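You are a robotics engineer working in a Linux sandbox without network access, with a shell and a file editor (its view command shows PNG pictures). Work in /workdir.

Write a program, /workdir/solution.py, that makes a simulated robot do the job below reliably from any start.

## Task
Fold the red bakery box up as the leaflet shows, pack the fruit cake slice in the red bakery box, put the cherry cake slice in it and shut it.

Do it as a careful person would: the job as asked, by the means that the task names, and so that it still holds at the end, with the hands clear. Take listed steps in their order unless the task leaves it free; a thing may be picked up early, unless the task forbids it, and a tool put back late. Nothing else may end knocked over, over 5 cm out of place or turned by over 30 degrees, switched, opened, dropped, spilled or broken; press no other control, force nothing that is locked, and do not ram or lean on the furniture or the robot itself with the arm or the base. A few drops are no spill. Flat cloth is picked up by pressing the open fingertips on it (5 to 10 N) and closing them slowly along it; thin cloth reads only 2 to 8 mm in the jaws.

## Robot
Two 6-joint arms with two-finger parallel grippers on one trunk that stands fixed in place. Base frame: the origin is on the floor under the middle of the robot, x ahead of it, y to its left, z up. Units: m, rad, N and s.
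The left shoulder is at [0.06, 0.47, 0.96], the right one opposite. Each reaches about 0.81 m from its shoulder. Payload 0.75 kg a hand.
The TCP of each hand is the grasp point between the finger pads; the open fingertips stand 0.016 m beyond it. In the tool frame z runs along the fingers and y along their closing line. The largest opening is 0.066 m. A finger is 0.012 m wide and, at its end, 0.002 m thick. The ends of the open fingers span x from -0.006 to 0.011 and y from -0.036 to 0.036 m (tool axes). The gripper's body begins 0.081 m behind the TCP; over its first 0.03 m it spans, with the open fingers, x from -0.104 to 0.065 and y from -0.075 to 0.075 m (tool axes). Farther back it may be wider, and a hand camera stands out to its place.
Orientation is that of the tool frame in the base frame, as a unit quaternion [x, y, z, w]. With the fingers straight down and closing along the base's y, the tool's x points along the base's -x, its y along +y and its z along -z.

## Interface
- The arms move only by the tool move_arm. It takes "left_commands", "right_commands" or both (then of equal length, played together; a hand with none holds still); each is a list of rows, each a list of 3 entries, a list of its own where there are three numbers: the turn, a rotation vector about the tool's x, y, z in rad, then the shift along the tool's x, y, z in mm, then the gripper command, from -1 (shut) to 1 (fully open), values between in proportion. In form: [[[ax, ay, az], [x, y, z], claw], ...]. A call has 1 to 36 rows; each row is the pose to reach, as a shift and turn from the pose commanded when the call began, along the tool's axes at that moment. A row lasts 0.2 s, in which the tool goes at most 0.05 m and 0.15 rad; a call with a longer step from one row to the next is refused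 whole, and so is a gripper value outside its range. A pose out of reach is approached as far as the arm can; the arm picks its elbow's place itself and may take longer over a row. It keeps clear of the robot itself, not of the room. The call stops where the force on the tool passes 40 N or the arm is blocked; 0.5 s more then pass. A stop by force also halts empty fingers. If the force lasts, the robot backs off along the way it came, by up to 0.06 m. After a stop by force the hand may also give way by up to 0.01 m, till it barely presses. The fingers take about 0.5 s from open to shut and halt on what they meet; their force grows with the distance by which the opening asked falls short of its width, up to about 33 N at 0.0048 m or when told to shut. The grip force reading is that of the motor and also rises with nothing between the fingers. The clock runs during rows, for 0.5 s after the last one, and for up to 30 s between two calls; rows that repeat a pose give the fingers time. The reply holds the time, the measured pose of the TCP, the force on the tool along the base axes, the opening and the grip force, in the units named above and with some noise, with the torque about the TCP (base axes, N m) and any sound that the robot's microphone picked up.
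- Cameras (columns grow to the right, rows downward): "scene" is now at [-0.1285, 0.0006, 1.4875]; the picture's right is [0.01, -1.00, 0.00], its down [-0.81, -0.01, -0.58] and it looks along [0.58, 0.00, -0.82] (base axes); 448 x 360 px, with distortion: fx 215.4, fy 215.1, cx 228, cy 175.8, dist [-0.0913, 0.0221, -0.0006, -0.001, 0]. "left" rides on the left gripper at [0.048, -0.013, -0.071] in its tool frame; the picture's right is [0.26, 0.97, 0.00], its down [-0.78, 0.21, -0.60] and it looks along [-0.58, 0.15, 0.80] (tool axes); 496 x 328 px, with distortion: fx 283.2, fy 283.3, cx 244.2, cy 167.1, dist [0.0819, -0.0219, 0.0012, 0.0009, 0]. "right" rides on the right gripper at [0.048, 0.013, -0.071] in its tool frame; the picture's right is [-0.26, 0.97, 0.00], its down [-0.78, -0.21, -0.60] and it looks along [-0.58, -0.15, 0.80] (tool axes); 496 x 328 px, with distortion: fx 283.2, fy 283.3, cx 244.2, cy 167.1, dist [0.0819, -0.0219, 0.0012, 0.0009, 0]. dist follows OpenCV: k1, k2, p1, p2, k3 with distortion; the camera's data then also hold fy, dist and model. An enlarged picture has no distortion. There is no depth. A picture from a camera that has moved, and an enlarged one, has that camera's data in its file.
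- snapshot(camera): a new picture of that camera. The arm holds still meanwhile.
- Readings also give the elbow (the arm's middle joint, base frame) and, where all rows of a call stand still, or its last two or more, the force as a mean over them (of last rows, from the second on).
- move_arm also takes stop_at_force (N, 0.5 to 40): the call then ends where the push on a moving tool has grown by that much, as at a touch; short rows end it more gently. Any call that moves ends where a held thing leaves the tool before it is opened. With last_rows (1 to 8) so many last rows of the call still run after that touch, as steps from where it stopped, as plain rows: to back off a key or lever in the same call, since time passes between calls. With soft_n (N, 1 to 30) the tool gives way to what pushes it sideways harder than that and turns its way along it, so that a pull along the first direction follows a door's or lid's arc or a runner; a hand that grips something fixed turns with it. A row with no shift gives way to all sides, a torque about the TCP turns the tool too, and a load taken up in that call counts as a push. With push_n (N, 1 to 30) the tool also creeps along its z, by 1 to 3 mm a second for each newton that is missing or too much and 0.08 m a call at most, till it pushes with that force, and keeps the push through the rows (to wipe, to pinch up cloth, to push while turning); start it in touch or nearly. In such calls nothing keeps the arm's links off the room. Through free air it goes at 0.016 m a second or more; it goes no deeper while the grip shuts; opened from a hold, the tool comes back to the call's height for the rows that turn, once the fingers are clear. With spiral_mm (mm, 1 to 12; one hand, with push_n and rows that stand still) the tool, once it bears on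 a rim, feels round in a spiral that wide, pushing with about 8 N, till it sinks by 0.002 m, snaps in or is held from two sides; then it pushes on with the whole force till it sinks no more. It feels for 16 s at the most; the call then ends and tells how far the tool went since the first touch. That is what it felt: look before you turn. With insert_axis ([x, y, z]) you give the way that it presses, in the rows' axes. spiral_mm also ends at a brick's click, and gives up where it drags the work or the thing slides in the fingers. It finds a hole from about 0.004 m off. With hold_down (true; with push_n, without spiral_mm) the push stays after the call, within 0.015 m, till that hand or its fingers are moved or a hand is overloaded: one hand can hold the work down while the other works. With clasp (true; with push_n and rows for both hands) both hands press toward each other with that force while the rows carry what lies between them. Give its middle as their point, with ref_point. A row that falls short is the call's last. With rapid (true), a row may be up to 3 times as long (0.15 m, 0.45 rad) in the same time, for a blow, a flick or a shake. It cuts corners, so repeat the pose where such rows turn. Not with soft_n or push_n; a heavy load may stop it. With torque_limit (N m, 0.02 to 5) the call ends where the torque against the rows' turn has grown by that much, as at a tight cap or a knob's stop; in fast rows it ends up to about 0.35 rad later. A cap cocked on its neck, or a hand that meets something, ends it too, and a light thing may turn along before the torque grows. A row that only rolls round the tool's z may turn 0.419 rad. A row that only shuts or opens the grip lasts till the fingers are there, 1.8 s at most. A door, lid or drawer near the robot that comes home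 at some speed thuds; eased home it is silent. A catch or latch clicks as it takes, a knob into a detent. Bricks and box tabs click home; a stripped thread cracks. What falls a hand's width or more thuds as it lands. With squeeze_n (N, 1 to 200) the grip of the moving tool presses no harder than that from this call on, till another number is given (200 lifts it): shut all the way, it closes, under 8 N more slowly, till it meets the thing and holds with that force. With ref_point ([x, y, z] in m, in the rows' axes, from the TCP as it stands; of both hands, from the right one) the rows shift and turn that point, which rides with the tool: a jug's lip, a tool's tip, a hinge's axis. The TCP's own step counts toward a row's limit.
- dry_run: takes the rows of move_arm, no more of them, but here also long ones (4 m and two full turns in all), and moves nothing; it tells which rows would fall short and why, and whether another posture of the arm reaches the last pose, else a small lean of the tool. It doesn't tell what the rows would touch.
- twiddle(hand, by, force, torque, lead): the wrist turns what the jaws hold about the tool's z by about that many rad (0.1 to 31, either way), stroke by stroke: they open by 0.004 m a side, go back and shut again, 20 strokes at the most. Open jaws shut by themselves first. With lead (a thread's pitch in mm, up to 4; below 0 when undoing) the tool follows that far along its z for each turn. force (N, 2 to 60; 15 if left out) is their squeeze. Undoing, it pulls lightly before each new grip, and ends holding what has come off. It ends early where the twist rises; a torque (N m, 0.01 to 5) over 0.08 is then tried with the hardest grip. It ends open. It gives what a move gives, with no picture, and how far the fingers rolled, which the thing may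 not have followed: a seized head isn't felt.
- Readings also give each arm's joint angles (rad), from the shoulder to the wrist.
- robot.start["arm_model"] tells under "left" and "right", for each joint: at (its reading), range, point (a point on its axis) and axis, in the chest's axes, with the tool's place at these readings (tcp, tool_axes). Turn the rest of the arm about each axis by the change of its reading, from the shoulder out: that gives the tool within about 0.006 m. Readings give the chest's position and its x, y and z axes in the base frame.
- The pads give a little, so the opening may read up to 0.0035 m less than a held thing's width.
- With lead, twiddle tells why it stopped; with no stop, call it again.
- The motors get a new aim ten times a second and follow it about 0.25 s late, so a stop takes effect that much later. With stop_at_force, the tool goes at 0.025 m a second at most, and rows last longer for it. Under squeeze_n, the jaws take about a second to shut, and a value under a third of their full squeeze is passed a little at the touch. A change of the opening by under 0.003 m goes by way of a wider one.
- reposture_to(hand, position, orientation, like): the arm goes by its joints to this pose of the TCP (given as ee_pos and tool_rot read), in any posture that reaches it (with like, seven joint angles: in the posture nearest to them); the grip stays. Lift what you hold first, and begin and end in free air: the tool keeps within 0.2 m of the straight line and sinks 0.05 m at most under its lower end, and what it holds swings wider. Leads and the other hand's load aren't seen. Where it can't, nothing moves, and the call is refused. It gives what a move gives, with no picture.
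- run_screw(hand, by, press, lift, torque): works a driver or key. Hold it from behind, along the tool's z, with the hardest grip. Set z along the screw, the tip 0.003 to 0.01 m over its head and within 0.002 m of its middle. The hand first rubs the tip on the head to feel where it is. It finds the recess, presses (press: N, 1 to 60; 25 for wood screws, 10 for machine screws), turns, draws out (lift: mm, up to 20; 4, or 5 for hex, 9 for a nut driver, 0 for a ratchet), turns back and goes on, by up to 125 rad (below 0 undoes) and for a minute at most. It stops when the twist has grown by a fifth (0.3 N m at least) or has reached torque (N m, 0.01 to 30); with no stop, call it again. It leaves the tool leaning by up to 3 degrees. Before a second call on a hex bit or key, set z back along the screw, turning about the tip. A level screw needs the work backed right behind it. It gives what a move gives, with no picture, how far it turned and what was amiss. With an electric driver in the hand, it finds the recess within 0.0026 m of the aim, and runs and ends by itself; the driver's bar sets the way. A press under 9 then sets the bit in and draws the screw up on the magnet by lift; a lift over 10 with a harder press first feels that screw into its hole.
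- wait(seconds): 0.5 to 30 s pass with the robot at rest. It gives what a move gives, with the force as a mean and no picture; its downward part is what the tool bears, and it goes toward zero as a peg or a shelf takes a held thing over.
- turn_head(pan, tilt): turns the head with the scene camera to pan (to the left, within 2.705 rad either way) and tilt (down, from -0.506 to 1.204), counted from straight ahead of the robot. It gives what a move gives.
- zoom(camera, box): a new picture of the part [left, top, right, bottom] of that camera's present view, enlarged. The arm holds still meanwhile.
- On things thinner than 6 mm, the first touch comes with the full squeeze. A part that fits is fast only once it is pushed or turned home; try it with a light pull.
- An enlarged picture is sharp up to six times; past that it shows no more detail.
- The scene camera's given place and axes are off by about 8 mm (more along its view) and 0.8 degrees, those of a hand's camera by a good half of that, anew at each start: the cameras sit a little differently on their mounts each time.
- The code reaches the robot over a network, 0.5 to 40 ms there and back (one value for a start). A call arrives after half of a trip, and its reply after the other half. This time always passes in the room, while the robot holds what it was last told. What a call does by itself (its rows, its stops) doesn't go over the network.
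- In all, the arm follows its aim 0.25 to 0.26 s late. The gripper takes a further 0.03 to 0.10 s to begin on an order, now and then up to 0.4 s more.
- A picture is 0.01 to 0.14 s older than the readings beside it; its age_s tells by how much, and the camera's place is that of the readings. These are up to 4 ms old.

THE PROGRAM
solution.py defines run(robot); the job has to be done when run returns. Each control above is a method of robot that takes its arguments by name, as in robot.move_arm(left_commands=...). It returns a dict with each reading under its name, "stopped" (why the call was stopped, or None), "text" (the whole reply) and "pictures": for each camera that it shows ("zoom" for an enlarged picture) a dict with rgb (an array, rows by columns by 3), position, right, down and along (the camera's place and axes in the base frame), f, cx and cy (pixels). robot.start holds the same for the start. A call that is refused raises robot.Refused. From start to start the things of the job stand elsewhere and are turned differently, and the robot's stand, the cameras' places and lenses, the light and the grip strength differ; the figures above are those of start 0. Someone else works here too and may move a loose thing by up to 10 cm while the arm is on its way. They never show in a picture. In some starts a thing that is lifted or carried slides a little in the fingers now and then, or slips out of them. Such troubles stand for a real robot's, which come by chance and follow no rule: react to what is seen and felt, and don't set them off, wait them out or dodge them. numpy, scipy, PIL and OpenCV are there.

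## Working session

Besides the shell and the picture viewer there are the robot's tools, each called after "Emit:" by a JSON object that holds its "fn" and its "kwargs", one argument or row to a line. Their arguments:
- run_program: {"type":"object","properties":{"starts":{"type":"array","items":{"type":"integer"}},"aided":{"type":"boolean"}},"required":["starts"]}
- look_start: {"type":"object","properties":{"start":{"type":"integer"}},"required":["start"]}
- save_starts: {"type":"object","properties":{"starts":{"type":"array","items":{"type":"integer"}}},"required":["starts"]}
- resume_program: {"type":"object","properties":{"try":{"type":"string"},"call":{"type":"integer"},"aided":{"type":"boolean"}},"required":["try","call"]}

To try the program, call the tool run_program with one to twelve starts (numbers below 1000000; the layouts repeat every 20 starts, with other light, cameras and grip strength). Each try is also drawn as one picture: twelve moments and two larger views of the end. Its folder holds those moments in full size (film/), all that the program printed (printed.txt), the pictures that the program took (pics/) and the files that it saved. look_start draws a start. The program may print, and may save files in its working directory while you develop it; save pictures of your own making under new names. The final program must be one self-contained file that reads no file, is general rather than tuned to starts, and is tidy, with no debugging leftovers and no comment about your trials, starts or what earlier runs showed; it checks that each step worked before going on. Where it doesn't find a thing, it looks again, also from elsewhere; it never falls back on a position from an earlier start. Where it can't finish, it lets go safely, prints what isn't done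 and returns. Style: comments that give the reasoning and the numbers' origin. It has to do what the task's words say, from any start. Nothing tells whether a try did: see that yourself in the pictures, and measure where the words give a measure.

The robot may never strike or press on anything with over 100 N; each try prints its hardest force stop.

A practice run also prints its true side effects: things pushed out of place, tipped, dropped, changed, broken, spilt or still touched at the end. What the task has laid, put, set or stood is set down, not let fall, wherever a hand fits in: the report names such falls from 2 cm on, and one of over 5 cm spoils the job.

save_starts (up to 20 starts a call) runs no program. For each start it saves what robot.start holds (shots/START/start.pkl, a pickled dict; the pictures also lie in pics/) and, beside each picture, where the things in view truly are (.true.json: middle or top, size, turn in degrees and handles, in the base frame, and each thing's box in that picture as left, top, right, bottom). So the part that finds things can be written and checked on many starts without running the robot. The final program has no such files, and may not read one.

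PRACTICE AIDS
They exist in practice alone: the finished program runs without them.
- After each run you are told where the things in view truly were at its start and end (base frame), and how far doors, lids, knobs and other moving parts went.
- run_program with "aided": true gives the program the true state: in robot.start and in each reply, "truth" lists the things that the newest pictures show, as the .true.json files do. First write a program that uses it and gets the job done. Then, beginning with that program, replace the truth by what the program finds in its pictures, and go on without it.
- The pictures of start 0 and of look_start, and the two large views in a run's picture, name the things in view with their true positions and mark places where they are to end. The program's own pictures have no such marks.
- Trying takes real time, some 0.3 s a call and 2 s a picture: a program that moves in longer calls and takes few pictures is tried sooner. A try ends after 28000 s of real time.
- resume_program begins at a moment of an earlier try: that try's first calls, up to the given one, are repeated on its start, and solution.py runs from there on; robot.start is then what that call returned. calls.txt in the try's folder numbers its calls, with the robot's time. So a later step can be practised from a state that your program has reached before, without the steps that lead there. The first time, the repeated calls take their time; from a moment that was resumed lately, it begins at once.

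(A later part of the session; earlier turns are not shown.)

```bash
cd /workdir; sed -n 400,791p src/h_job.py
```

```text
        if self.pry(name):
            angles = self.world.angles()
            option, _ = self.wedge(name, side_paths(angles, name), name)
            self.do(option, 4, -5, shift=12)
            self.wait(6)  # a crease takes some seconds to set
            self.do(option, -5, None)
            self.measure((name,), bent(angles, **{name: 86}))

    def fold_ear(self, name):
        angles, side, locked = self.world.angles(), PANELS[name].parent, 'lock' in self.done
        if locked:
            option = self.prepare(ear_paths(angles, name), 'lid')
        else:  # a side that isn't held upright gives way first, and then the ear digs into the floor
            option = self.prepare(ear_paths(bent(angles, **{side: 90}), name), 'front', spots=(), walls=(side,))
        self.do(option, 1, 2)
        self.do(option, 2, -2)
        self.wait(5)
        self.follow({option.hand: option.ways[5:-3][::-1] + option.ways[-2:]})
        rest = .6 * option.ways[-3].angles[name] - 4
        self.measure((name,) if locked else (side, name), bent(angles, **{name: rest}))

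    def raise_front(self):
        angles = self.world.angles()
        if edge_height(angles, 'inner') < 6:
            option, early = self.wedge('inner', lift_paths(angles), 'front')
            self.follow({option.hand: [way._replace(p=way.p - early) for way in option.ways[4:-2]]}, 12)
            self.wait(2)
            self.do(option, -2, None)
            return self.measure(('front', 'roll'), bent(angles, front=4, roll=4))
        option, _ = self.wedge('inner', front_paths(angles), 'front')
        creasing = angle_of(angles, 'roll') < 35
        if creasing:
            self.do(option, 4, 13, shift=12)
            self.do(option, 13, 15)
            self.wait(4)
        self.do(option, 15 if creasing else 4, -4, shift=12)
        self.wait(3)
        self.do(option, -4, None)
        self.measure(('front', 'roll'), bent(angles, front=48, roll=max(50, angle_of(angles, 'roll'))))

    def roll_front(self):
        """Rolls the front wall's inner layer over the ears, and rocks it so that the tabs find their slots."""
        option = self.prepare(roll_paths(self.world.angles()), 'front')
        hand, rolling, home = option.hand, option.ways[2:-2], option.ways[-3]._replace(claw=-1)
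        self.do(option, 1, 2)
        self.world.expect(bent({}, front=52, roll=100), 6)  # how it springs back if the tabs don't take
        self.follow({hand: rolling[:-4]}, 10)
        for way in rolling[-4:]:
            for _ in range(3):  # jaws that squeeze stick to the card, so they sink and close by turns
                for claw in (max(way.claw, claw_for(self.width(hand) + 3)), way.claw):
                    self.follow({hand: [way._replace(claw=claw)]}, 8)
                if self.width(hand) < opening(way.claw) + 4:
                    break
        self.grip(hand, -1)
        for lean in (2, 4, 5, 6):  # leaning the shut jaws against the wall shears the inner layer down
            if self.clicks < 2:
                with suppress(Stuck):
                    self.follow({hand: [home._replace(R=rx(rad(angle)) @ home.R) for angle in (7, 7, -lean, -lean)]})
        self.follow({hand: [home]})
        self.do(option, -2, None)
        self.let_go()
        if self.clicks < 2:
            self.wait(3)
            self.measure(('front', 'roll'), self.world.angles())

    def lock_front(self):
        """The front wall is rolled till it stays up, and pressed on its top till both tabs have clicked home."""
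        if self.world.angles()['front'] < 38:
            return self.raise_front()
        if self.world.angles()['front'] < 80 or self.clicks < 2:
            self.roll_front()
        if self.world.angles()['front'] < 80 and self.clicks < 2:
            return
        self.world.expect(dict(front=90, top=80, inner=100, **dict.fromkeys(SIDES + FRONT_EARS, 89.5)), .7)
        paths = Paths(seat_paths(self.world.angles()))
        option = self.prepare_alone(lambda: paths, 'front')
        for i in (1, 2):
            self.look(option.hand)
            self.do(option, i, i + 1)
        for push in (16, 22, 26):
            self.follow({option.hand: [option.ways[2]._replace(force=-UP * push)]})
            if self.clicks >= 2:
                break
        self.do(option, 3, None)
        if self.clicks >= 2 or len(self.planner.failed) > 2:  # a wall that stands so much is fast, heard or not
            self.world.expect(dict(top=85, inner=95), .7)
            self.done = self.done - {'lock lost'} | {'lock'}
        self.measure(('front',), self.world.angles())

    def raise_back(self):
        angles = self.world.angles()
        paths = Paths(tip_paths(angles))
        option = self.prepare_alone(lambda: paths, 'lid')
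        self.look(option.hand)
        self.do(option, 1, 2)
        self.grip(option.hand, -1)
        self.do(option, 3, 9)
        self.wait(4)
        self.do(option, 9, -2)
        self.do(option, -2, None)
        self.measure(('back', 'lid'), at_least(angles, back=38, lid=6, **dict.fromkeys(BACK_EARS, 84)), loose=True)

    def lean_lid(self):
        angles = self.world.angles()
        option = self.prepare(lean_paths(angles), 'lid', good=4.5, upto=8)
        self.do(option, 1, 8)
        self.wait(3)
        self.do(option, 8, None)
        self.measure(LID, bent(angles, back=44, lid=17))
        self.done.add('lean')

    def fold_wing(self, name):
        angles = self.world.angles()
        if angles['back'] < 25:
            return self.raise_back()
        twist = angles[name] < 35
        option = self.prepare((twist_paths if twist else clamp_paths)(angles, name), 'lid')
        self.do(option, 1, 2)
        self.look(option.hand)
        if twist:
            self.grip(option.hand, -1)
            self.do(option, 2, None)
            return self.measure(('back', 'lid', name), bent(angles, **{name: 56}))
        self.do(option, 2, 8)
        self.wait(4)
        # A wing's outline hardly shows its angle, but the jaws do. Two layers lying flat read 2 to 7.5 mm; above 6,
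        # a fresh crease may still be short of flat.
        width, flat = self.width(option.hand), 6 if angles[name] < 72 else 10
        self.do(option, 8, None)
        rest = angles[name] if width < 1.5 else 97 if width < flat else 84
        self.measure(('back', 'lid', name), bent(angles, **{name: rest}))
        if rest > 90 and self.world.angles()[name] > 80:
            self.done.add(name)

    def fold_flap(self):
        angles = self.world.angles()
        if angles['back'] < 25:
            return self.raise_back()
        option = self.prepare(flap_paths(angles), 'lid')
        self.do(option, 1, 2)
        self.look(option.hand)
        self.grip(option.hand, -1)
        self.do(option, 2, 8)
        self.wait(2)
        self.do(option, 8, None)
        self.measure(LID, option.ways[-1].angles)

    # Packing and shutting

    def packed(self, kind):
        """Whether a slice was last seen lying along a side of the box, clear of the walls and the wings."""
        if kind not in self.slices or self.slices[kind][1] != CARD:
            return False
        pose = self.in_box(self.slices[kind][0])
        corners = np.abs(placed(cuboid(SLICE), pose)).max(0)
        return corners[0] < 66 and corners[1] < 68 and abs(pose[0]) > 21

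    def see_slices(self):
        self.done.add('packing')  # from now on each slice is an obstacle of its own
        self.let_go()
        self.park()
        self.find_box()
        self.see_room(self.snapshot('scene'))
        for kind in ('cherry', 'fruit'):
            if kind not in self.done:
                known = self.slices[kind][0] if kind in self.slices else self.board
                self.find_slice(kind, np.array([520., -120.]) if known is None else known[:2])

    def aim_at_slice(self, option, kind, count):
        """Shifts the first waypoints to where the hand's own camera sees the slice."""
        hand, (pose, z) = option.hand, self.slices[kind]
        seen, contrast = fit_slice(self.world.camera(hand, self.snapshot(hand), self.q[hand]), pose, z)
        if contrast < .1:
            raise Displaced(f'the {kind} cake slice has been moved')
        old, new = self.in_box(pose), self.in_box(seen)
        turn = rz(new[2] - old[2])
        option.ways = [way._replace(p=turn @ (way.p - [*old[:2], 0]) + [*new[:2], 0], R=turn @ way.R)
                       for way in option.ways[:count]] + option.ways[count:]

    def draw_nearer(self, kind):
        """Draws a slice towards the right arm, as far as the board bears it; False if that can't be done."""
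        (pose, z), angles = self.slices[kind], self.world.angles()
        ray, away = pose[:2] - SHOULDER['right'][:2] * 1000, rz(pose[2])[:, 1]
        away = away * np.sign(away[:2] @ ray)
        distance = np.clip(norm(ray) - 550, 20, 120)  # an upright hand reaches 590 mm from the shoulder
        while z == BOARD[2] and distance > 10 and outside(footprint(BOARD, self.board), pose - away * distance) > -27:
            distance -= 3
        paths = drag_paths(angles, kind, self.in_box(pose), z, rz(-self.world.pose[2]) @ away, distance)
        try:
            option = self.worker = self.planner.best(self.planner.options(['right'], paths, 0))
        except Stuck:
            return False
        self.ready(option, parked=['left'])
        self.aim_at_slice(option, kind, len(option.ways))
        self.do(option, 1, 2)
        self.feel('right', option.ways[2], z + SLICE[2])
        self.do(option, 2, None, shift=12)
        self.slices[kind] = pose - away * distance, z
        return True

    def pack(self, kind):
        self.see_slices()
        if not self.packed(kind) or kind in self.fallen:  # one that has fallen in is taken up and laid properly
            self.fallen.discard(kind)
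            angles, (pose, z) = self.world.angles(), self.slices[kind]
            takes = self.planner.options(['right'], [g[:2] for g in grasps(angles, kind, self.in_box(pose), z)], 0)
            if (not takes or takes[0].cost > 2.6) and self.draw_nearer(kind):
                return
            self.carry(kind, self.prepare_alone(lambda: pack_paths(angles, kind, self.in_box(pose), z), 'pack', 2.8))
            self.see_slices()
        if self.packed(kind):
            self.done.add(kind)
            del self.planner.blocks[kind]

    def carry(self, kind, option):
        hand = option.hand
        self.aim_at_slice(option, kind, 4)
        self.do(option, 1, 2)
        self.grip(hand, -1, squeeze_n=SQUEEZE)
        self.laden = True
        try:
            if not -14 < self.width(hand) - SLICE[1] < 6:
                raise Stuck(f'the jaws have missed the {kind} cake slice')
            self.do(option, 3, 6)
            self.do(option, 6, 7, shift=8)
        except Slipped:
            self.slices[kind] = np.r_[placed(self.tips(hand)[0], self.world.pose)[:2], 0], 0
            self.fallen.add(kind)
            raise
        except Stuck:
            if self.width(hand) > SLICE[1] - 14 and self.tips(hand)[0][2] > 30:  # still held: it is put back first
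                self.follow({hand: option.ways[4:1:-1]})
            raise
        finally:
            self.laden = False
            self.grip(hand, option.ways[7].claw, squeeze_n=200)
        self.do(option, 7, None)
        self.slices[kind] = np.r_[placed(option.ways[6].p, self.world.pose)[:2], 0], CARD

    def shut(self):
        angles, planner = self.world.angles(), self.planner
        if angles['back'] + angles['lid'] > 158:  # the flap is in, and the lid only wants pressing home
            paths = Paths(press_paths(angles))
            option = self.prepare_alone(lambda: paths, 'pack')
            self.do(option, 1, 3)
            self.wait(5)
            self.do(option, 3, None)
        else:
            states = swing_states(angles)
            tucks = list(tuck_paths(states[-1]))
            families = [Paths(paths) for paths in (swing_paths(states), steady_paths(states), tucks,
                                                   backstop_paths([way.angles for way in tucks[0][1]]))]

            def choose():
                swings, steadies, tucks, backstops = [planner.options(HANDS, paths, .3) for paths in families]
                cost, (tuck, swing) = planner.pair(tucks, swings, upto=3)
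                first, (_, steady) = planner.pair([swing], steadies, together=True)
                last, (_, backstop) = planner.pair([tuck], backstops, together=True)
                return (cost + first - swing.cost + last - tuck.cost) / 2, (swing, steady, tuck, backstop)

            self.close_lid(*self.arrange(choose, states[2:], 'pack', 4.))
        self.park()
        self.wait(3)  # a lid that is going to creep open does so now
        self.worker = None
        self.world.expect({name: angles[name] for name in LID}, 5)
        self.measure(LID, bent(angles, **SHUT), loose=True)

    def close_lid(self, swing, steady, tuck, backstop):
        self.worker = tuck
        self.let_go()
        self.ready(swing, steady)
        self.check_box()
        self.look(*HANDS)
        self.do(steady, 1, 2)
        self.grip(steady.hand, -1)
        self.do(steady, 2, 3)
        self.do(swing, 1, 6)
        camera, due = self.world.camera_in_box(*self.picture('scene')), swing.ways[5].angles
        if best_angles([camera], swing.ways[0].angles, due, ('back', 'lid'))['back'] < 62:
            self.follow({swing.hand: swing.ways[4::-1]})
            raise Stuck('the back wall has not come up')
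        self.do(steady, 6, 10)
        self.do(swing, 10, None)
        last = swing.ways[-1]
        self.world.expect({name: last.angles[name] for name in LID}, 5)
        # The tucking hand takes the lid over, and the other one goes down behind the box.
        self.ready(tuck)
        self.do(tuck, 1, 3)
        self.follow({swing.hand: [last._replace(p=last.p - last.R[:, 2] * 35)]})
        self.ready(backstop)
        self.do(backstop, 2, 3)
        for i in range(3, len(tuck.ways)):  # one at a time, so that the soft arms keep up
            if i == len(tuck.ways) - 1:
                self.wait(4)  # the creases set while the lid is held down
            self.follow({option.hand: option.ways[i:i + 1] for option in (tuck, backstop)})
        self.world.expect(SHUT, 5)

    # The order of work

    def steps(self):
        """Each step's name, the test of its being done, what to do till it is, and how often."""
        def over(**least):
            return lambda: all(self.world.angles()[name] > angle for name, angle in least.items())

        def noted(name):
            return lambda: name in self.done

        def shut():
            angles = self.world.angles()
            return angles['back'] > 80 and angles['back'] + angles['lid'] > 174

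        yield 'finding the box', noted('begin'), self.begin, 3
        for name in SIDES[::1 if self.world.pose[2] > .3 else -1]:  # the side that is easier to reach comes first
            yield f'raising {name}', over(**{name: 68}), partial(self.raise_side, name), 14
        for name in FRONT_EARS:
            yield f'folding {name}', over(**{name: 60}), partial(self.fold_ear, name), 4
        yield 'raising the front wall', over(front=38, top=17), self.raise_front, 14
        yield 'locking the front wall', noted('lock'), self.lock_front, 7
        for name in BACK_EARS:
            yield f'folding {name}', over(**{name: 60}), partial(self.fold_ear, name), 4
        yield 'raising the back wall', over(back=25), self.raise_back, 4
        yield 'creasing the lid', noted('lean'), self.lean_lid, 3
        for name in WINGS:
            yield f'folding {name}', noted(name), partial(self.fold_wing, name), 7
        yield 'folding the flap', over(flap=35), self.fold_flap, 5
        for kind in ('fruit', 'cherry'):
            yield f'packing the {kind} cake slice', noted(kind), partial(self.pack, kind), 7
        yield 'shutting the box', shut, self.shut, 5

    def clear_hands(self):
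        """Lets go of everything, backs each hand out along its fingers and parks it."""
        self.holder = self.worker = None
        self.let_go()
        for hand in HANDS:
            p, R = self.tips(hand)
            claw = max(self.claw[hand], claw_for(24)) if self.width(hand) > 1 else self.claw[hand]
            if p[2] < 200:
                self.goal.pop(hand, None)
                with suppress(Stuck):
                    self.follow({hand: [Way(p - R[:, 2] * away, R, claw, None) for away in (2, 4, 50)]})
        try:
            self.park()
        except Stuck:  # no way is known to be free: straight up is the likeliest
            lines = {h: joint_line(h, [q, q - [0, .3, 0, 0, 0, 0]]) for h, q in self.q.items()}
            self.play({h: [(q, self.claw[h], ZERO) for q in line] for h, line in lines.items()})
            self.park()

    def recover(self):
        """After an upset nothing is taken on trust: the box, its loose creases and the room are seen afresh."""
        self.clear_hands()
        if 'begin' not in self.done:
            return
        self.world.box_may_have_moved(6)
        self.find_box(48)
        angles = self.world.angles()
        if 'lock' in self.done:
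            groups = [LID] + [(name,) for name in (WINGS if angles['back'] > 25 else BACK_EARS)]
        else:
            groups = [(name,) for name in SIDES + FRONT_EARS] + [('front', 'roll')]
        for creases in groups:
            self.measure(creases, self.world.angles())
        self.see_room(self.snapshot('scene'))

    def work(self, name, finished, action, tries):
        self.planner.failed, reason = [], 'it did not take'
        for _ in range(tries):
            if finished() and 'lock lost' not in self.done:
                return
            try:
                (self.lock_front if 'lock lost' in self.done else action)()
            except Stuck as trouble:
                reason = str(trouble)
                print(f'{name}: {reason}')
                self.recover()
            if self.worker:
                self.planner.failed.append(self.worker)
        if not finished() or 'lock lost' in self.done:
            raise Stuck(reason)


def run(robot):
    job = Job(robot)
    steps = job.steps()
    for name, *step in steps:
        try:
            job.work(name, *step)
        except (Stuck, robot.Refused) as trouble:
            with suppress(Stuck, robot.Refused):
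                job.clear_hands()
            print(f'Not done: {name} ({trouble}); nor', ', '.join(later[0] for later in steps) or 'anything else')
            return
        print('Done:', name)
```

```bash
cd /workdir; cat src/g_paths.py
```

```text
# --------------------------------------------------------------------------------------------- the hands' paths

# Each function yields (cost, waypoints) for the ways in which one hand could do a thing. Creased card springs back
# to about 0.6 of its bend beyond the first 12 degrees, so a panel that is to stand upright is bent to about 140.

def upright_tool(flip, lean=0., slant=0.):
    """Fingers down and closing along y, leaning towards +y and slanting about their closing line."""
    return rx(rad(lean)) @ tool_frame(-UP, [0, flip, 0]) @ ry(rad(slant * flip))


def touching(angles, name, x, y, R):
    """The place of the tips at which the shut fingers just touch a panel's outer face."""
    Q, t = frames(angles)[name]
    points = SHUT_FINGERS @ (Q.T @ R).T + [x, y, 0]
    depths = points[outside(RIMS[name], points) < 0, 2]
    return Q @ [x, y, -CARD / 2 - (depths.max() if len(depths) else 0)] + t


def pushing(angles, name, xy, R, off=0., away=0., touch=()):
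    """Shut fingers on a panel's outer face, or `off` it and `away` along the tool."""
    return Way(touching(angles, name, *xy, R) - inward(angles, name) * off - R[:, 2] * away, R, -1, angles,
               (name,) + touch)


def standing_walls(angles):
    return tuple(name for name in SIDES if angles[name] > 70) + (('front',) if angles['inner'] > 80 else ())


def wall_grips(angles, walls):
    """Three waypoints: over a standing wall, astride it, and shut on it at half its height."""
    for name, along, slant, flip in product(walls, (0, -12, 12, -25, 25, -50, 50), range(-50, 51, 10), (1, -1)):
        if name == 'front':
            R, p, touch = upright_tool(flip, 0, slant), np.array([along, -70.6, 29]), FRONT_WALL
            above = p + UP * 55
        else:
            R, touch = tool_frame(-UP, [flip, 0, 0]) @ ry(rad(slant)), (name,)
            p = np.array([PANELS[name].hinge[0], along, 27])
            above = p - R[:, 2] * 65
        yield .1 + abs(slant) / 40 + abs(along) / 150, [
            Way(at, R, claw, angles, touch) for at, claw in ((above, claw_for(36)), (p, claw_for(36)), (p, -1))]


FLOOR_SPOTS = [(.2 * (abs(x) + abs(y)) / 36, (x, y)) for x, y in product((0, -36, 36), repeat=2)]


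def hold_paths(spots, states, walls=()):
    """The box slides at a touch, so one hand holds it: by pressing on its floor, or by a wall."""
    for R, (cost, xy) in product(orientations(), spots):
        p = np.array([*xy, CARD - (SHUT_FINGERS @ R[2]).min()])
        yield cost + tilt_of(R) / 40, ([Way(p - R[:, 2] * away, R, -1, states[0], ('table',)) for away in (70, 12)]
                                       + [Way(p, R, -1, angles, ('table',)) for angles in states])
    for cost, ways in wall_grips(states[0], walls):
        yield cost, ways + [ways[2]._replace(angles=angles) for angles in states[1:]]


def move_paths(angles, goal):
    """The box is led by a standing wall. While it is flat a fingertip slides it, without turning it."""
    walls = standing_walls(angles)

    def along(way, t):
        return way._replace(p=placed(way.p, goal * t), R=rz(goal[2] * t) @ way.R, carried=goal * t)

    for cost, ways in wall_grips(angles, walls) if walls else hold_paths([(0, (0, 30)), (.2, (0, 0))], [angles]):
        yield cost, ways + [along(ways[2], t) for t in (.33, .67, 1)] + [along(way, 1) for way in ways[1::-1]]


def survey_paths(angles, spot):
    """Poses from which a hand's camera looks at a spot of the flat box."""
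    for R, distance in product(orientations((0, 15, 30, 45)), (230, 320)):
        ray = R @ unit([-.46, 0, .89])  # the part of the camera's view that the fingers leave free
        if ray[2] < -.55:
            p = np.array([*spot, 0]) - ray * distance - R @ [45, 0, -87]
            yield tilt_of(R) / 30 + 4 * max(0, ray[2] + .75) + (distance - 230) / 90, [Way(p, R, 1, angles)] * 2


# The free edge by which a flat panel is lifted, and the direction from there to its crease.
FREE_EDGE = {'sideR': ((127.8, 0), (-1, 0, 0)), 'sideL': ((-127.8, 0), (1, 0, 0)), 'inner': ((0, -181.2), (0, 1, 0))}


def edge_height(angles, name):
    return on_panel(angles, name, *FREE_EDGE[name][0], -CARD / 2)[2]


def edge_tool(d, lean, slant, flip):
    """Jaws that close along d and point `lean` towards it, and the direction from the rear finger to the other."""
    ahead = d * np.cos(rad(lean)) + UP * np.sin(rad(lean))
    return tool_frame(d * np.sin(rad(lean)) - UP * np.cos(rad(lean)), ahead * flip) @ ry(rad(slant)), ahead


def pry_paths(angles, name):
    """No finger gets under flat card. So one fingertip pins the card just beyond the crease, the other's rubber pad
    is squeezed against the cut edge, and the hand leans over the pin: friction carries the edge up."""
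    xy, d = map(np.array, FREE_EDGE[name])
    touch, span = ('table',) + family(name), 58
    for along, slant, flip, most in product((0, -14, 14), (0, -8, 8), (1, -1), (24, 20)):
        pin = np.r_[xy + d[:2] * span + np.abs(d[1::-1]) * along, CARD]

        def way(lean, slack, up=0., push=0.):
            (R, ahead), width = edge_tool(d, lean, slant, flip), span + slack
            up += 5 * abs(R[2, 0]) + max(0, ahead[2] * width - CARD)
            return Way(pin - ahead * width / 2 + UP * up, R, claw_for(width if slack else 40), angles, touch,
                       (d * .2 * (not slack) - UP) * push)

        yield abs(slant) / 10 + abs(along) / 50 + (24 - most) / 8, (
            [way(6, 7, 60), way(6, 7, 10), way(6, 7, 0, 3), way(6, 7, 0, 16), way(-1, 7, 0, 18)]
            + [way(-lean, 0, 0, 15) for lean in (1, most / 2, most)] + [way(-most, 2, 7), way(8 - most, 2, 55)])


def wedges(angles, name, leans=(40, 32, 24)):
    """The rear finger of the open jaws goes under a raised edge like a wedge.

    Yields a cost, the waypoints that get it there, a function that makes further ones, and the hand's stance."""
    xy, d = map(np.array, FREE_EDGE[name])
    touch = ('table',) + family('front' if name == 'inner' else name)
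    for along, lean, slant, flip in product((0, -25, 25, -50, 50), leans, range(-20, 21, 10), (1, -1)):
        R, ahead = edge_tool(d, lean, slant, flip)

        def way(state, depth=12, width=50, push=0., back=0., up=0.):
            Q, lowest = frames(state)[name][0], 1.3 + 5 * abs(R[2, 0])
            edge = on_panel(state, name, *(xy + np.abs(d[1::-1]) * along), -CARD / 2)
            under = min(Q @ d, np.cross(np.cross(UP, d), ahead), key=lambda down: down @ Q[:, 2])
            p, force = edge + depth * under, Q[:, 2] * push
            if p[2] < lowest:  # on the table the wedge jams if driven on, so it is only brought to bear on the edge
                p = edge + under * max(0, edge[2] - lowest) / -under[2] + d * 2.5
                p[2], force = lowest, (d * 5 * (not back) - UP * 3) * (not up)
            return Way(p - d * back + UP * up + ahead * width / 2, R, claw_for(width), state, touch, force)

        yield ((leans[0] - lean) / 30 + abs(slant) / 20 + abs(along) / 100,
               [way(angles, back=16, up=up) for up in (60, 12, 0)] + [way(angles)], way, (along, lean, slant, flip))


def side_paths(angles, name):
    """A side is swept over as far as its ears allow, which is 140 degrees."""
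    for cost, ways, way, _ in wedges(angles, name):
        rest = bent(angles, **{name: 84})
        yield cost, ways + [way(bent(angles, **{name: max(a, angles[name])}), 12, width, push) for a, width, push in (
            (25, 50, 3), (45, 50, 4), (70, 46, 4), (100, 38, 4), (120, 30, 4), (137, 30, 5), (120, 30, 2), (100, 36, 0)
        )] + [way(rest, 14, 40, 0, *clear) for clear in ((0, 0), (10, 0), (25, 45))]


def lift_paths(angles):
    """The front is twice as long as a side, so a fingertip pushed against its cut edge lifts it by friction alone."""
    for cost, ways, way, _ in wedges(angles, 'inner', (50, 42, 34)):
        # The push is a force, since the arm is four times as stiff one way as another. It eases as the card curls.
        lifting = [way(bent(angles, front=front), depth)._replace(force=np.array([0, push, 1.5]))
                   for front, depth, push in ((5, 4, 6), (11, 5, 6), (17, 7, 4), (25, 8, 3), (35, 9, 2))]
        yield cost, ways + lifting + [way(lifting[-1].angles, back=25, up=up) for up in (0, 30)]


def front_paths(angles):
    """The front wall gets its top crease and is stood up.

    Its tabs only reach the floor if the outer of the two creases along its top has been bent past square, and once
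    the wall stands the ears are in the way of that. So the jaws first slide over the half raised wall, and press it
    back on to the table by a fingertip next to that crease, with the inner layer upright between them."""
    for cost, ways, way, (along, lean, slant, flip) in wedges(angles, 'inner'):
        def press(share, last=0., beyond=7., width=14., push=8., ahead_push=0.):
            front, (R, ahead) = (88 - lean) * share, edge_tool(np.array([0, 1, 0]), lean * share - last, slant, flip)
            state = bent(angles, front=front, top=(90 + last) * (1 - share) if width < 20 else 48)
            p = on_panel(state, 'front', along, -125.2 + beyond, CARD / 2 + 5 * abs(R[2, 0]))
            return Way(p - ahead * width / 2, R, claw_for(width) if width > CARD else -1, state, ways[0].touch,
                       np.array([0, ahead_push, -push * (1 - share)]))

        creased, creasings = angles, [(0, [])]
        if angle_of(angles, 'roll') < 35:
            creased, raised = bent(angles, front=8, top=50, inner=3), bent(angles, front=88 - lean)
            first = ([way(bent(angles, front=max(a, angles['front'])), push=1.5) for a in (16, 34)]
                     + [way(raised, depth, width, 1.5) for depth, width in ((12, 50), (20, 16), (62, 14))]
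                     + [press(share) for share in (.75, .5, .25, 0)] + [press(0, 0, 1.5, CARD)])
            last = [press(0, 0, 5, 50, 0), way(creased, 30, back=12)]
            creasings = [(extra, first + [press(0, most, 1.5, CARD, 8, 7)] + last) for extra, most in ((0, 13), (1, 6))]
        # The push goes in close to the new crease, or that gives instead of the wall.
        raising = [way(bent(creased, front=max(a, creased['front']), top=top, inner=3), 41, 58, push)
                   for a, top, push in ((20, 55, 2), (42, 59, 3), (65, 61, 3), (87, 62, 3), (68, 56, 1))]
        leaving = [way(bent(creased, front=47), 41, 58, 0, *clear) for clear in ((0, 0), (14, 0), (28, 55))]
        for extra, creasing in creasings:
            yield cost + extra, ways + creasing + raising + leaving


def ear_paths(angles, name):
    """A fingertip pushes an upright ear round, far past square, and comes back with it. A back ear goes farther:
    if it rests more than 10 degrees short of square, its corner digs into the rising back wall."""
    xy, rest = np.sign(PANELS[name].outline[1]) * [108, 109], bent(angles, **{name: 70})
    for extra, most in ((0, 155), (.6, 147), (1.5, 138)) if name in BACK_EARS else ((0, 138),):
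        states = between_states(angles, bent(angles, **{name: most}), 7)
        for R in orientations((0, 12, 22, 30, 37, 44)):
            first, last = [inward(state, name) @ R[:, 2] for state in (states[0], states[-1])]
            if first > -.8 and last > -.45:
                yield extra + 2 * max(0, .2 - last) + tilt_of(R) / 40, (
                    [pushing(angles, name, xy, R, 18, 60), pushing(angles, name, xy, R, 16)]
                    + [pushing(state, name, xy, R) for state in states]
                    + [pushing(rest, name, xy, R, 8), pushing(rest, name, xy, R, 12, 55)])


def roll_paths(angles):
    """One finger rolls the inner layer over and down. The other one backs the front wall from outside, but only
    at the end: a pad that bears on the wall sticks there, and keeps the hand from sinking."""
    roll, front = angle_of(angles, 'roll'), angles['front']
    for x, slant, flip in product((-35, 35), range(-30, 31, 10), (1, -1)):
        def way(front, roll, lean, width=None, back=0., up=0., push=0., gap=0.):
            state, R = bent(angles, front=front, roll=roll), upright_tool(flip, lean, slant)
            ahead, leading = R[:, 1] * flip, on_panel(state, 'inner', x, -167, -CARD / 2) + [0, -back, up]
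            width = (leading[1] + 75.5 + gap) / ahead[1] if width is None else width
            return Way(leading - ahead * width / 2, R, claw_for(width), state, ('table',) + FRONT_WALL, -UP * push)

        leaving = [way(90, 180, 0, 30, -10), way(90, 180, 0, 30, -10, 50)]
        rolling = leaving[::-1] if front >= 80 else [  # a wall that stands already is only taken hold of
            way(front, roll, 20, 64, 22, 58), way(front, roll, 20, 64, *((18, 0) if front + roll < 120 else (0, 18))),
            way(75, roll + 12, 20, 64, 1), way(90, max(75, roll + 18), 20, 64, push=2),
            way(90, max(100, roll + 20), 20, 60, push=5), way(90, 125, 20, push=7, gap=7),
            way(90, 145, 20, push=7, gap=4), way(90, 160, 19, push=6, gap=1)]
        yield 1.2 + abs(slant) / 30, rolling + [way(90, 180, -6, push=6)] + leaving


def seat_paths(angles):
    """Shut fingertips, set across the wall's top, press its inner layer down."""
    for x, lean, slant, flip in product((0, -25, 25), range(-30, 31, 10), (0, 10, 20), (1, -1)):
        R = ry(rad(lean)) @ rx(rad(-slant)) @ tool_frame(-UP, [flip, 0, 0])
        yield abs(x) / 60 + abs(lean) / 30 + slant / 20, [
            Way(np.array([x, -69.5, 56 + up]), R, -1, angles, FRONT_WALL, -UP * push)
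            for up, push in ((50, 0), (9, 0), (0, 3), (9, 0), (50, 0))]


def tip_paths(angles):
    """The lid is too heavy for a pad's friction. So the empty tray is tipped over on to it, the table bends the
    back crease, and the lid comes up as the tray is set down again."""
    crease, rest = np.array([0, 74, CARD / 2]), bent(angles, back=36)
    for cost, ways in wall_grips(angles, ('front',)):
        held = ways[2]
        tipped = [held._replace(p=crease + rx(-rad(t)) @ (held.p - crease), R=rx(-rad(t)) @ held.R, angles=FLAT,
                                force=-UP * min(8, t / 3)) for t in np.linspace(0, 97, 7)[1:]]
        seated = [held._replace(R=rx(rad(t)) @ held.R, angles=rest, force=-UP * 10) for t in (0, 8, 8)]
        yield cost, ways + tipped + tipped[-2::-1] + seated + [way._replace(angles=rest) for way in ways[::-1]]


def lean_paths(angles):
    """A fingertip leans the lid forward from behind, which sets it steeper and starts its own crease."""
    steps = ((52, 4), (65, 12), (72, 25), (78, 37), (83, 47), (72, 40), (56, 28), (42, 19))
    states = [angles] + [bent(angles, back=back, lid=max(lid, angles['lid'])) for back, lid in steps]
    for R, x in product(orientations((30, 40, 50), range(225, 316, 15)), (0, -20, 20)):
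        def way(state, *clear):
            return pushing(state, 'flap', (x, 270), R, *clear, touch=('lid',))

        yield abs(tilt_of(R) - 42) / 30 + abs(R[0, 2]) + abs(x) / 50, (
            [way(angles, 14, 55), way(angles, 12)] + [way(state) for state in states]
            + [way(states[-1], 12), way(states[-1], 16, 55)])


def pinch_paths(name, xy, states, slants, width):
    """The jaws take a panel of the lid from beyond the lid's end, and turn with it through these states."""
    for slant, flip in product(slants, (1, -1)):
        grip = tool_frame(rz(rad(slant)) @ [0, -1, 0], UP * flip)

        def way(state, claw, away=0.):
            R = frames(state)[name][0] @ grip
            return Way(on_panel(state, name, *xy) - R[:, 2] * away, R, claw, state, (name, 'lid'))

        yield abs(slant) / 40, ([way(states[0], claw_for(width), away) for away in (65, 0)]
                                + [way(state, -1) for state in states]
                                + [way(states[-1], claw_for(width), away) for away in (0, 50)])


def twist_paths(angles, wing):
    """The wrist's roll gives a pinched wing its first bend."""
    side = np.sign(PANELS[wing].hinge[0])
    for extra, back in ((-1.5, angles['back']), (-.7, 80)):
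        states = between_states(angles, bent(angles, back=back, **{wing: 112}), 6)
        states += between_states(states[-1], bent(angles, **{wing: 56}), 3)[1:]
        for cost, ways in pinch_paths(wing, (101 * side, 232), states, -side * np.arange(10, 41, 5), 30):
            yield cost + extra, ways


def clamp_paths(angles, wing):
    """The jaws squeeze a wing flat against the lid, after which it rests a little past square and clears the wall."""
    out = np.array([np.sign(PANELS[wing].hinge[0]), 0, 0])
    for flip, (extra, steeper) in product((1, -1), ((-1.5, 8), (-.7, 35))):
        def way(state, tilt=0., width=None, off=0., away=0., push=0.):
            # The pads stand astride the crease, on the two outer faces, 28 mm from it. The blunt corner tends to
            # slip out of them, and the box yields, so the hand pushes after it.
            half, F = rad(180 - state[wing]) / 2, frames(state)['lid'][0]
            c, s = np.cos(half), np.sin(half)
            R = rx(-rad(tilt)) @ tool_frame(-F[:, 1], F @ (UP * c + out * s) * flip)
            inwards = F @ (UP * s - out * c)
            p = on_panel(state, 'lid', 72 * out[0], 233) + inwards * (28 * c - CARD / 2 * s - 5 - off)
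            return Way(p - R[:, 2] * away, R, claw_for(56 * s + CARD * c if width is None else width), state,
                       (wing, 'lid') + ('flap',) * (off == 0), inwards * push)

        def at(angle):
            return bent(angles, back=min(88, angles['back'] + steeper), **{wing: angle})

        rest = bent(angles, **{wing: 96})
        yield extra, [way(angles, 10, 64, 32, 50), way(angles, 10, 64, 32), way(angles, 10, 64),
                      way(at(angles[wing]), 10, push=5), way(at(100), 7, push=8), way(at(125), 3, push=7),
                      way(at(150), push=4), way(at(172), 0, 0, push=2), way(at(140), 2), way(at(105), 7, 50),
                      way(rest, 7, 62, 30), way(rest, 7, 62, 30, 60)]


def flap_paths(angles):
    """The pinched flap is stood up while the lid leans back.

    The lid has no catch. The flap is creased only lightly, so that its spring wedges it behind the front wall."""
    bend, rest = bent(angles, back=18, lid=6, flap=106), bent(angles, back=30, lid=10, flap=52)
    states = between_states(angles, bend, 6) + between_states(bend, rest, 3)[1:]
    for x in (0, -15, 15):
        for cost, ways in pinch_paths('flap', (x, 291), states, (0, -10, 10, -20, 20), 36):
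            yield cost + abs(x) / 60, ways


# The slices lie side by side along y, 12 mm apart: that leaves room for a finger on either side of each, and for
# the wings. They are carried no higher than it takes to pass over the 54 mm walls.
SLICE_PLACE, CARRY_HEIGHT = {'fruit': (30., 2.), 'cherry': (-30., 2.)}, 70.


def grasps(angles, kind, pose, z):
    """Ways to take a slice across its width and lift it, and the tool's slant and height on the slice."""
    for lean, slant, flip in product((0, -6, 6, -12, 12), (0, -12, 12, -22, 22, -30, 30), (1, -1)):
        R, height, touch = rz(pose[2]) @ upright_tool(flip, lean, slant), 8 + abs(lean) / 6, (kind, 'board', 'floor')
        p = np.array([*pose[:2], z + height])
        ways = [Way(p - R[:, 2] * 70, R, 1, angles), Way(p, R, 1, angles, touch + SIDES),
                Way(p, R, -1, angles, touch), Way(p + UP * 28, R, -1, angles, touch)]
        yield abs(lean) / 10 + abs(slant) / 40, ways, upright_tool(flip, 0, slant), height


def pack_paths(angles, kind, pose, z):
    """A slice is taken at `pose` (in the box frame), carried over the wall and set down in its place."""
    for (cost, ways, grip, height), turn in product(grasps(angles, kind, pose, z), (90, -90)):
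        # The fingers thicken upwards, so they lean away from the side wall and open only a little.
        R = ry(-rad(6) * np.sign(SLICE_PLACE[kind][0])) @ rz(rad(turn)) @ grip
        over, down = [np.array([*SLICE_PLACE[kind], level + height]) for level in (CARRY_HEIGHT, CARD - 2)]
        # Farther out than 165 mm, the half diagonals of box and slice, the slice passes the box at any height.
        share = min(1, 165 / norm(pose[:2]))
        near = np.r_[pose[:2] * share, over[2]]
        halfway = blend(ways[3], (over, R), 1 - share)[1]
        touch, free = SIDES + ('fruit', 'cherry'), claw_for(SLICE[1] + 4)
        yield cost, ways + [Way(near, halfway, -1, angles), Way(over, R, -1, angles), Way(down, R, -1, angles, touch),
                            Way(down + UP * 2, R, free, angles, touch), Way(over + UP * 10, R, free, angles)]


def drag_paths(angles, kind, pose, z, away, distance):
    """A slice beyond the reach of an upright hand is drawn nearer by a fingertip that rests on its middle."""
    for tilt, swing, flip, upright in product(range(10, 50, 3), (0, -15, 15, -30, 30), (1, -1), (0, 12, 24)):
        ahead = rz(rad(swing)) @ away

        def way(share, up=0., push=0.):
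            t = rad(max(0, tilt - upright * share))
            R = tool_frame(ahead * np.sin(t) - UP * np.cos(t), np.cross(UP, ahead) * flip)
            corner = SHUT_FINGERS[np.argmin(SHUT_FINGERS @ R[2])] * [1, 0, 1]
            p = np.array([*pose[:2], z + SLICE[2] + up]) - away * (3 + distance * share) - R @ corner
            return Way(p, R, -1, angles, (kind, 'board'), -UP * push)

        yield tilt / 50 + abs(swing) / 100 + upright / 80, (
            [way(0, 45), way(0, 5)] + [way(share, 0, 6) for share in (0, .5, 1)] + [way(1, 45)])


def at_least(angles, **least):
    return bent(angles, **{name: max(angle, angles[name]) for name, angle in least.items()})


def swing_states(angles):
    """The states, waypoint for waypoint, as the lid is swung over the box. The back wall gives first."""
    on = [at_least(angles, back=back, lid=lid) for back, lid in ((44, 24), (66, 27), (83, 33), (89, 45))]
    return [angles] * 3 + on[:3] + on[2:3] * 4 + on[3:]


def swing_paths(states):
    """Shut fingers go in under the lid like a shovel, far enough from its edge not to slip off whichever crease
    gives more."""
    for R, x in product(orientations((30, 40, 48), range(225, 316, 15)), (-40, 0, 40)):
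        yield abs(tilt_of(R) - 40) / 30 + abs(R[0, 2]) + abs(x) / 100, [
            pushing(state, 'lid', (x, 238), R, *clear, touch=('flap',))
            for state, clear in zip(states, [(14, 55), (12, 0)] + [()] * 9)]


def steady_paths(states):
    """The jaws hold the front wall till the push on the lid points down, and lean out from under the flap."""
    steps = ([(0, 36, -70.6, 88, 0), (0, 36, -70.6, 33, 0)] + [(0, 0, -70.6, 33, 8)] * 4
             + [(8, 40, -68, 35, 0), (32, 44, -70, 55, 0), (36, 44, -108, 90, 0)] + [(30, 36, -135, 130, 0)] * 2)
    for x, slant, flip, keep in product((0, -12, 12), range(-30, 31, 10), (1, -1), (0, 1)):
        yield abs(slant) / 40 + abs(x) / 60, [
            Way(np.array([x, y, z]), upright_tool(flip, lean, slant * (keep or not lean)), claw_for(width), state,
                FRONT_WALL, -UP * push) for (lean, width, y, z, push), state in zip(steps, states)]


# Lid and flap, and the push on the flap. Its tip has to be inside the front wall when the lid is at 72.
TUCK = ((47, 62, 1), (51, 76, 2), (56, 93, 3), (62, 106, 4), (67, 110, 4), (72, 108, 3), (78, 104, 2))


def press_paths(angles):
    """Shut fingers press the lid home, near its front edge."""
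    shut = bent(angles, **SHUT)
    for R in orientations((0, 12, 24, 36)):
        p = np.array([0, -42, 54 - (SHUT_FINGERS @ R[2]).min()])
        yield tilt_of(R) / 40, [Way(p + UP * up, R, -1, state, ('lid', 'flap'), -UP * push) for up, state, push in (
            (52, angles, 0), (28, angles, 0), (0, shut, 4), (55, shut, 0))]


def tuck_paths(angles):
    """With the jaws astride the flap's crease, the front finger presses the flap in while the rear one brings the
    lid down. The lid would spring up again, so that finger stays on it while the other steps out over the wall."""
    states, shut = [at_least(angles, lid=lid, flap=flap) for lid, flap, _ in TUCK], bent(angles, **SHUT)
    for x, slant, lean, flip in product((-25, 0, 25), range(-30, 31, 10), (18, 26), (1, -1)):
        touch = ('flap', 'lid') + FRONT_WALL

        def on_flap(state, push=0., up=0.):
            R = upright_tool(flip, lean, slant)
            p = on_panel(state, 'flap', x, 288, -CARD / 2 - 1) + R[:, 1] * flip * 16 + UP * up
            return Way(p, R, claw_for(32), state, touch, inward(state, 'flap') * push)

        def on_lid(state, lean, width, z, push):
            R = upright_tool(flip, lean, slant)
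            p = np.array([x, -32, z + 5 * abs(R[2, 0])]) - R[:, 1] * flip * width / 2
            return Way(p, R, claw_for(width), state, touch, -UP * push)

        yield abs(slant) / 40 + abs(x) / 60, (
            [on_flap(angles, 0, 45), on_flap(angles, 0, 14)]
            + [on_flap(state, step[2]) for state, step in zip(states, TUCK)]
            + [on_lid(states[-1], 12, 38, 69, 2), on_lid(states[-1], 5, 50, 65, 2), on_lid(shut, 3, 58, 54, 4),
               on_lid(shut, 3, 58, 105, 0)])


def backstop_paths(states):
    """Shut fingers stand behind the back wall, or the tuck would push the box away."""
    for R in orientations((15, 25, 35), range(225, 316, 15)):
        fingers = SHUT_FINGERS @ R.T
        y = 75.5 - fingers[fingers[:, 2] < 16, 1].min()

        def way(state, off=0., up=0., push=0.):
            p = np.array([0, y + off + 51 * np.cos(rad(state['back'])), 37 + up])
            return Way(p, R, -1, state, ('back', 'lid'), np.array([0, -push, 0]))

        yield abs(tilt_of(R) - 25) / 30 + abs(R[0, 2]), (
            [way(states[0], 25, 50)] * 2 + [way(states[2], 10)] + [way(state, push=2) for state in states[3:9]]
            + [way(state, 1) for state in states[9:-1]] + [way(states[-1], 25, 60)])
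```

```bash
cd /workdir; sed -n 268,275p runs/120_start148/calls.txt | cut -c1-400; echo; grep -h -i "wait" runs/11[5-9]_*/calls.txt runs/120_*/calls.txt | grep -i -E "stop|left the" | cut -c1-260 | head -20; cat dev/hooks.py | head -120; cat dev/e_call.py
```

```text
268 332.9 s move_arm
269 337.8 s move_arm
270 338.8 s move_arm
271 339.3 s wait
272 343.7 s move_arm
273 347.2 s wait
274 349.4 s move_arm
275 349.4 s snapshot



# DEV HOOKS
import time, pickle, traceback
np.set_printoptions(precision=1,suppress=True,linewidth=200)
DBG={'views':[],'f':open('log.txt','w'),'states':{},'t':{},'calls':0,'truth':{},'seen':{},'t0':time.time(),'verbose':globals().get('VERBOSE',0)}
TRUE={'sideR':'right side','sideL':'left side','front earR':'right front ear','front earL':'left front ear','back earR':'right back ear','back earL':'left back ear','front':'front wall','top':'wall top','inner':'inner wall','back':'back wall','lid':'lid','wingR':'right lid wing','wingL':'left lid wing','flap':'lid flap'}
_print=print
def log(*a): _print(*a,file=DBG['f'],flush=True)
def print(*a): _print(*[str(x)[:90] for x in a]); log('>>',*a)
def short(n): return n.replace('front ear','fe').replace('back ear','be')
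def true_angles(): return {n:DBG['truth']['red bakery box '+v]['now'] for n,v in TRUE.items() if 'red bakery box '+v in DBG['truth']}
def news():
    old=DBG['seen']; new={k:v for k,v in true_angles().items() if abs(v-old.get(k,0))>2.4}; old.update(new); out=' '.join(f'{short(k)}={v:.0f}' for k,v in new.items())
    for k in ('red bakery box','fruit cake slice','cherry cake slice'):
        b=DBG['truth'].get(k)
        if b:
            v=np.r_[np.array(b['centre'])*1000-[0,0,740],b['yaw'],b['tilt']]
            if np.abs(v-old.get(k,999)).max()>2.5: old[k]=v; out+=' <%s %.0f %.0f z%.0f %.0f t%.0f>'%(k[0],*v)
    return out
def describe(o):
    R=o.ways[1].R; return f"{o.hand[0]}{o.cost:.1f}/g{min(o.gap,99):.0f}/az{np.degrees(np.arctan2(R[1,2],R[0,2])):.0f}t{tilt_of(R):.0f}{o.ways[min(2,len(o.ways)-1)].p.round().astype(int).tolist()}".replace(' ','')
def snap(s):
    d={k:v for k,v in s.__dict__.items() if k not in('robot','reply','world','planner','holder','worker')}
    d.update(w=s.world.__dict__,blocks={k:tuple(v) for k,v in s.planner.blocks.items()},table=s.planner.table,holder=s.holder and (s.holder.cost,s.holder.hand,[tuple(x) for x in s.holder.ways]),step=DBG.get('step',0),dbg=(DBG['calls'],DBG['truth']))
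    DBG['states'][DBG['calls']]=pickle.dumps(d)
def restore(robot,blob):
    d=pickle.loads(blob); s=Job.__new__(Job); s.world=World(); s.world.__dict__.update(d.pop('w')); s.planner=Planner(s.world); s.planner.blocks={k:Block(*v) for k,v in d.pop('blocks').items()}; s.planner.table=d.pop('table'); DBG['step']=d.pop('step'); DBG['calls'],DBG['truth']=d.pop('dbg')
    s.sprung={}; s.laden=False; s.fallen=set(); s.__dict__.update(d); s.holder=s.holder and Option(*s.holder[:2],[Way(*x) for x in s.holder[2]],None,None); s.worker=None; s.robot=robot; s.reply=robot.start
    if 'left_ee_pos' not in s.reply: s.wait(.5)
    return s
class Timed:
    def __init__(s,r): s.r=r; s.start=r.start; s.Refused=r.Refused; s.note(r.start)
    def note(s,o): DBG['truth'].update({t['name']:t for t in o.get('truth') or []})
    def __getattr__(s,n):
        def f(**k):
            t=time.time(); o=getattr(s.r,n)(**k); DBG['calls']+=1; e=DBG['t'].setdefault(n,[0,0]); e[0]+=1; e[1]+=time.time()-t; s.note(o)
            for l in o.get('text','').split('\n'):
                if l.startswith(('heard','stopped')) or 'out of reach' in l: log('!!',DBG['calls'],l[:110])
            if time.time()-DBG['t0']>globals().get('LIMIT',3000): raise TimeoutError
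            return o
        return f
def wrap(cls,name):
    old=getattr(cls,name)
    def deco(f): setattr(cls,name,lambda s,*a,**k:f(s,lambda:old(s,*a,**k),*a,**k))
    return deco
def trace(s,tag,h): log(f"#{DBG['calls']}",tag,news(),f"{h[0]}{s.tips(h)[0].round().astype(int)} F{np.round(s.reply[h+'_ft_force']).astype(int)} w{s.width(h):.1f}")
@wrap(Rig,'follow')
def _(s,call,ways,*a,**k):
    call()
    if DBG['verbose']:
        for h,w in ways.items(): trace(s,f'to{w[-1].p.round().astype(int)}',h)
@wrap(Rig,'grip')
def _(s,call,h,*a,**k):
    call()
    if DBG['verbose']: trace(s,'grip',h)
@wrap(Job,'arrange')
def _(s,call,*a):
    snap(s); t=time.time(); c=DBG['calls']; o=call(); log(f"#{c} plan",*map(describe,o if isinstance(o,tuple) else [o]),f'{time.time()-t:.0f}s'); return o
@wrap(Job,'move_box')
def _(s,call,o):
    goal=s.world.pose; goal=np.r_[placed(o.ways[-1].carried,goal)[:2],goal[2]+o.ways[-1].carried[2]]; call(); log(f"#{DBG['calls']} moved",describe(o),(goal*[1,1,57.3]).round(),(s.world.pose*[1,1,57.3]).round(),news())
@wrap(Job,'measure')
def _(s,call,creases,expected,**k):
    x,P=s.world.x.copy(),s.world.P.copy(); n=len(DBG['views']); b=s.world.angles(); call(); a,t=s.world.angles(),true_angles(); DBG.setdefault('measures',[]).append((DBG['calls'],creases,expected,b,None,n,len(DBG['views']),t))
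    log(f"#{DBG['calls']} t{s.reply['time_s']:.0f} measured",*[f"{short(c)} {a[c]:.0f}({t.get(c,np.nan):.0f})" for c in CREASES if c in creases or abs(a[c]-t.get(c,a[c]))>6 or 'roll' in creases and c in('top','inner')],(s.world.pose*[1,1,57.3]).round(),news())
@wrap(Job,'find_slice')
def _(s,call,kind,near):
    o=call(); log(f"#{DBG['calls']}",kind,(o[0]*[1,1,57.3]).round(),o[1],news()); return o
_fit_slice=fit_slice
def fit_slice(c,pose,z):
    o=_fit_slice(c,pose,z); DBG['views'].append((DBG['calls'],'slice',c,(pose,z),None,None,dict(DBG['truth']),None))
    if DBG['verbose']>1: log('slice fit',relative(pose,o[0])*[1,1,57.3],round(float(o[1]),2))
    return o
def draw(c,ang,sc=1.5):
    im=cv2.resize(c['rgb'],None,fx=sc,fy=sc,interpolation=cv2.INTER_CUBIC); P=edge_points(ang,c['position'])[0]; v=~hidden(ang,c['position'],P)&((P-c['position'])@c['along']>20)
    for u in (project(c,P[v])+.5)*sc-.5:
        if np.abs(u).max()<5000: cv2.circle(im,(int(round(u[0])),int(round(u[1]))),1,(0,255,0),-1)
    return im
@wrap(World,'fit')
def _(w,call,name,c,q,*a):
    DBG['views'].append((DBG['calls'],name,{**c,'rgb':cv2.imencode('.jpg',c['rgb'],[1,96])[1]},q,w.x.copy(),w.P.astype(np.float32),dict(DBG['truth']),dict(w.mount))); call()
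    cv2.imwrite(f"v{DBG['calls']:03d}_{len(DBG['views'])%10}{name}.jpg",draw(w.camera_in_box(name,c,q),w.angles())[...,::-1])
def shot(s,tag,k=45): cv2.imwrite(f's_{tag}.jpg',s.zoom(s.world.pose[:2],k)['rgb'][...,::-1])
def steps(s,last=None,verbose=()):
    for i,(name,fin,act,tries) in enumerate(s.steps()):
        def action(): snap(s); act()
        step=(fin,action,min(tries,globals().get("TRIES",3)))
        if i<DBG.get('step',0): continue
        DBG['step']=i; old=DBG['verbose']; DBG['verbose']=old or any(v in name for v in verbose); s.work(name,*step); DBG['verbose']=old; log(f"== {name} #{DBG['calls']} t{s.reply['time_s']:.0f} real {time.time()-DBG['t0']:.0f}")
        if last and last in name: break
def run(robot):
    import base64
    robot=Timed(robot); s=DBG['job']=restore(robot,base64.b64decode(RESUME[min(RESUME,key=lambda t:abs(t-robot.start['time_s']))])) if 'RESUME' in globals() else Job(robot)
    try: test(s)
    except Stuck as e: log('STUCK',e)
    except Exception: log(traceback.format_exc()[-500:])
    finally:
        snap(s); pickle.dump((DBG['views'],DBG.get('measures')),open('views.pkl','wb')); pickle.dump(DBG['states'],open('states.pkl','wb')); log('END',round(time.time()-DBG['t0']),s.reply['time_s'],{k:(v[0],round(v[1])) for k,v in DBG['t'].items()},news())
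_best_angles=best_angles
def best_angles(cameras,before,expected,creases):
    o=_best_angles(cameras,before,expected,creases)
    if creases==('back','lid') and expected['back']>80: t=true_angles(); log('swing check',[(round(o[k]),round(t.get(k,-1))) for k in creases])
    return o
LIMIT=5000
TRIES=globals().get("TRIES",1 if "RESUME" in globals() else 14)
@wrap(Rig,'follow')
def _(s,call,ways,*a,**k):
    v=DBG['verbose']; DBG['verbose']=0
    try: call()
    finally:
        DBG['verbose']=v
        if v:
            s.snapshot('scene')
            if 'RESUME' in globals(): cv2.imwrite(f"s_{DBG['calls']}.jpg",s.zoom(s.world.pose[:2]+[30,50],70)['rgb'][...,::-1])
            log(f"#{DBG['calls']-1}",news(),*[f"{h[0]}{w[-1].p.round().astype(int)}>{(s.tips(h)[0]-w[-1].p).round().astype(int)}" for h,w in ways.items()])
@wrap(Job,'wait')
def _(s,call,t):
    call(); s.snapshot('scene')
    if s.worker: trace(s,'wait',s.worker.hand)
def test(s): steps(s,verbose=())
```

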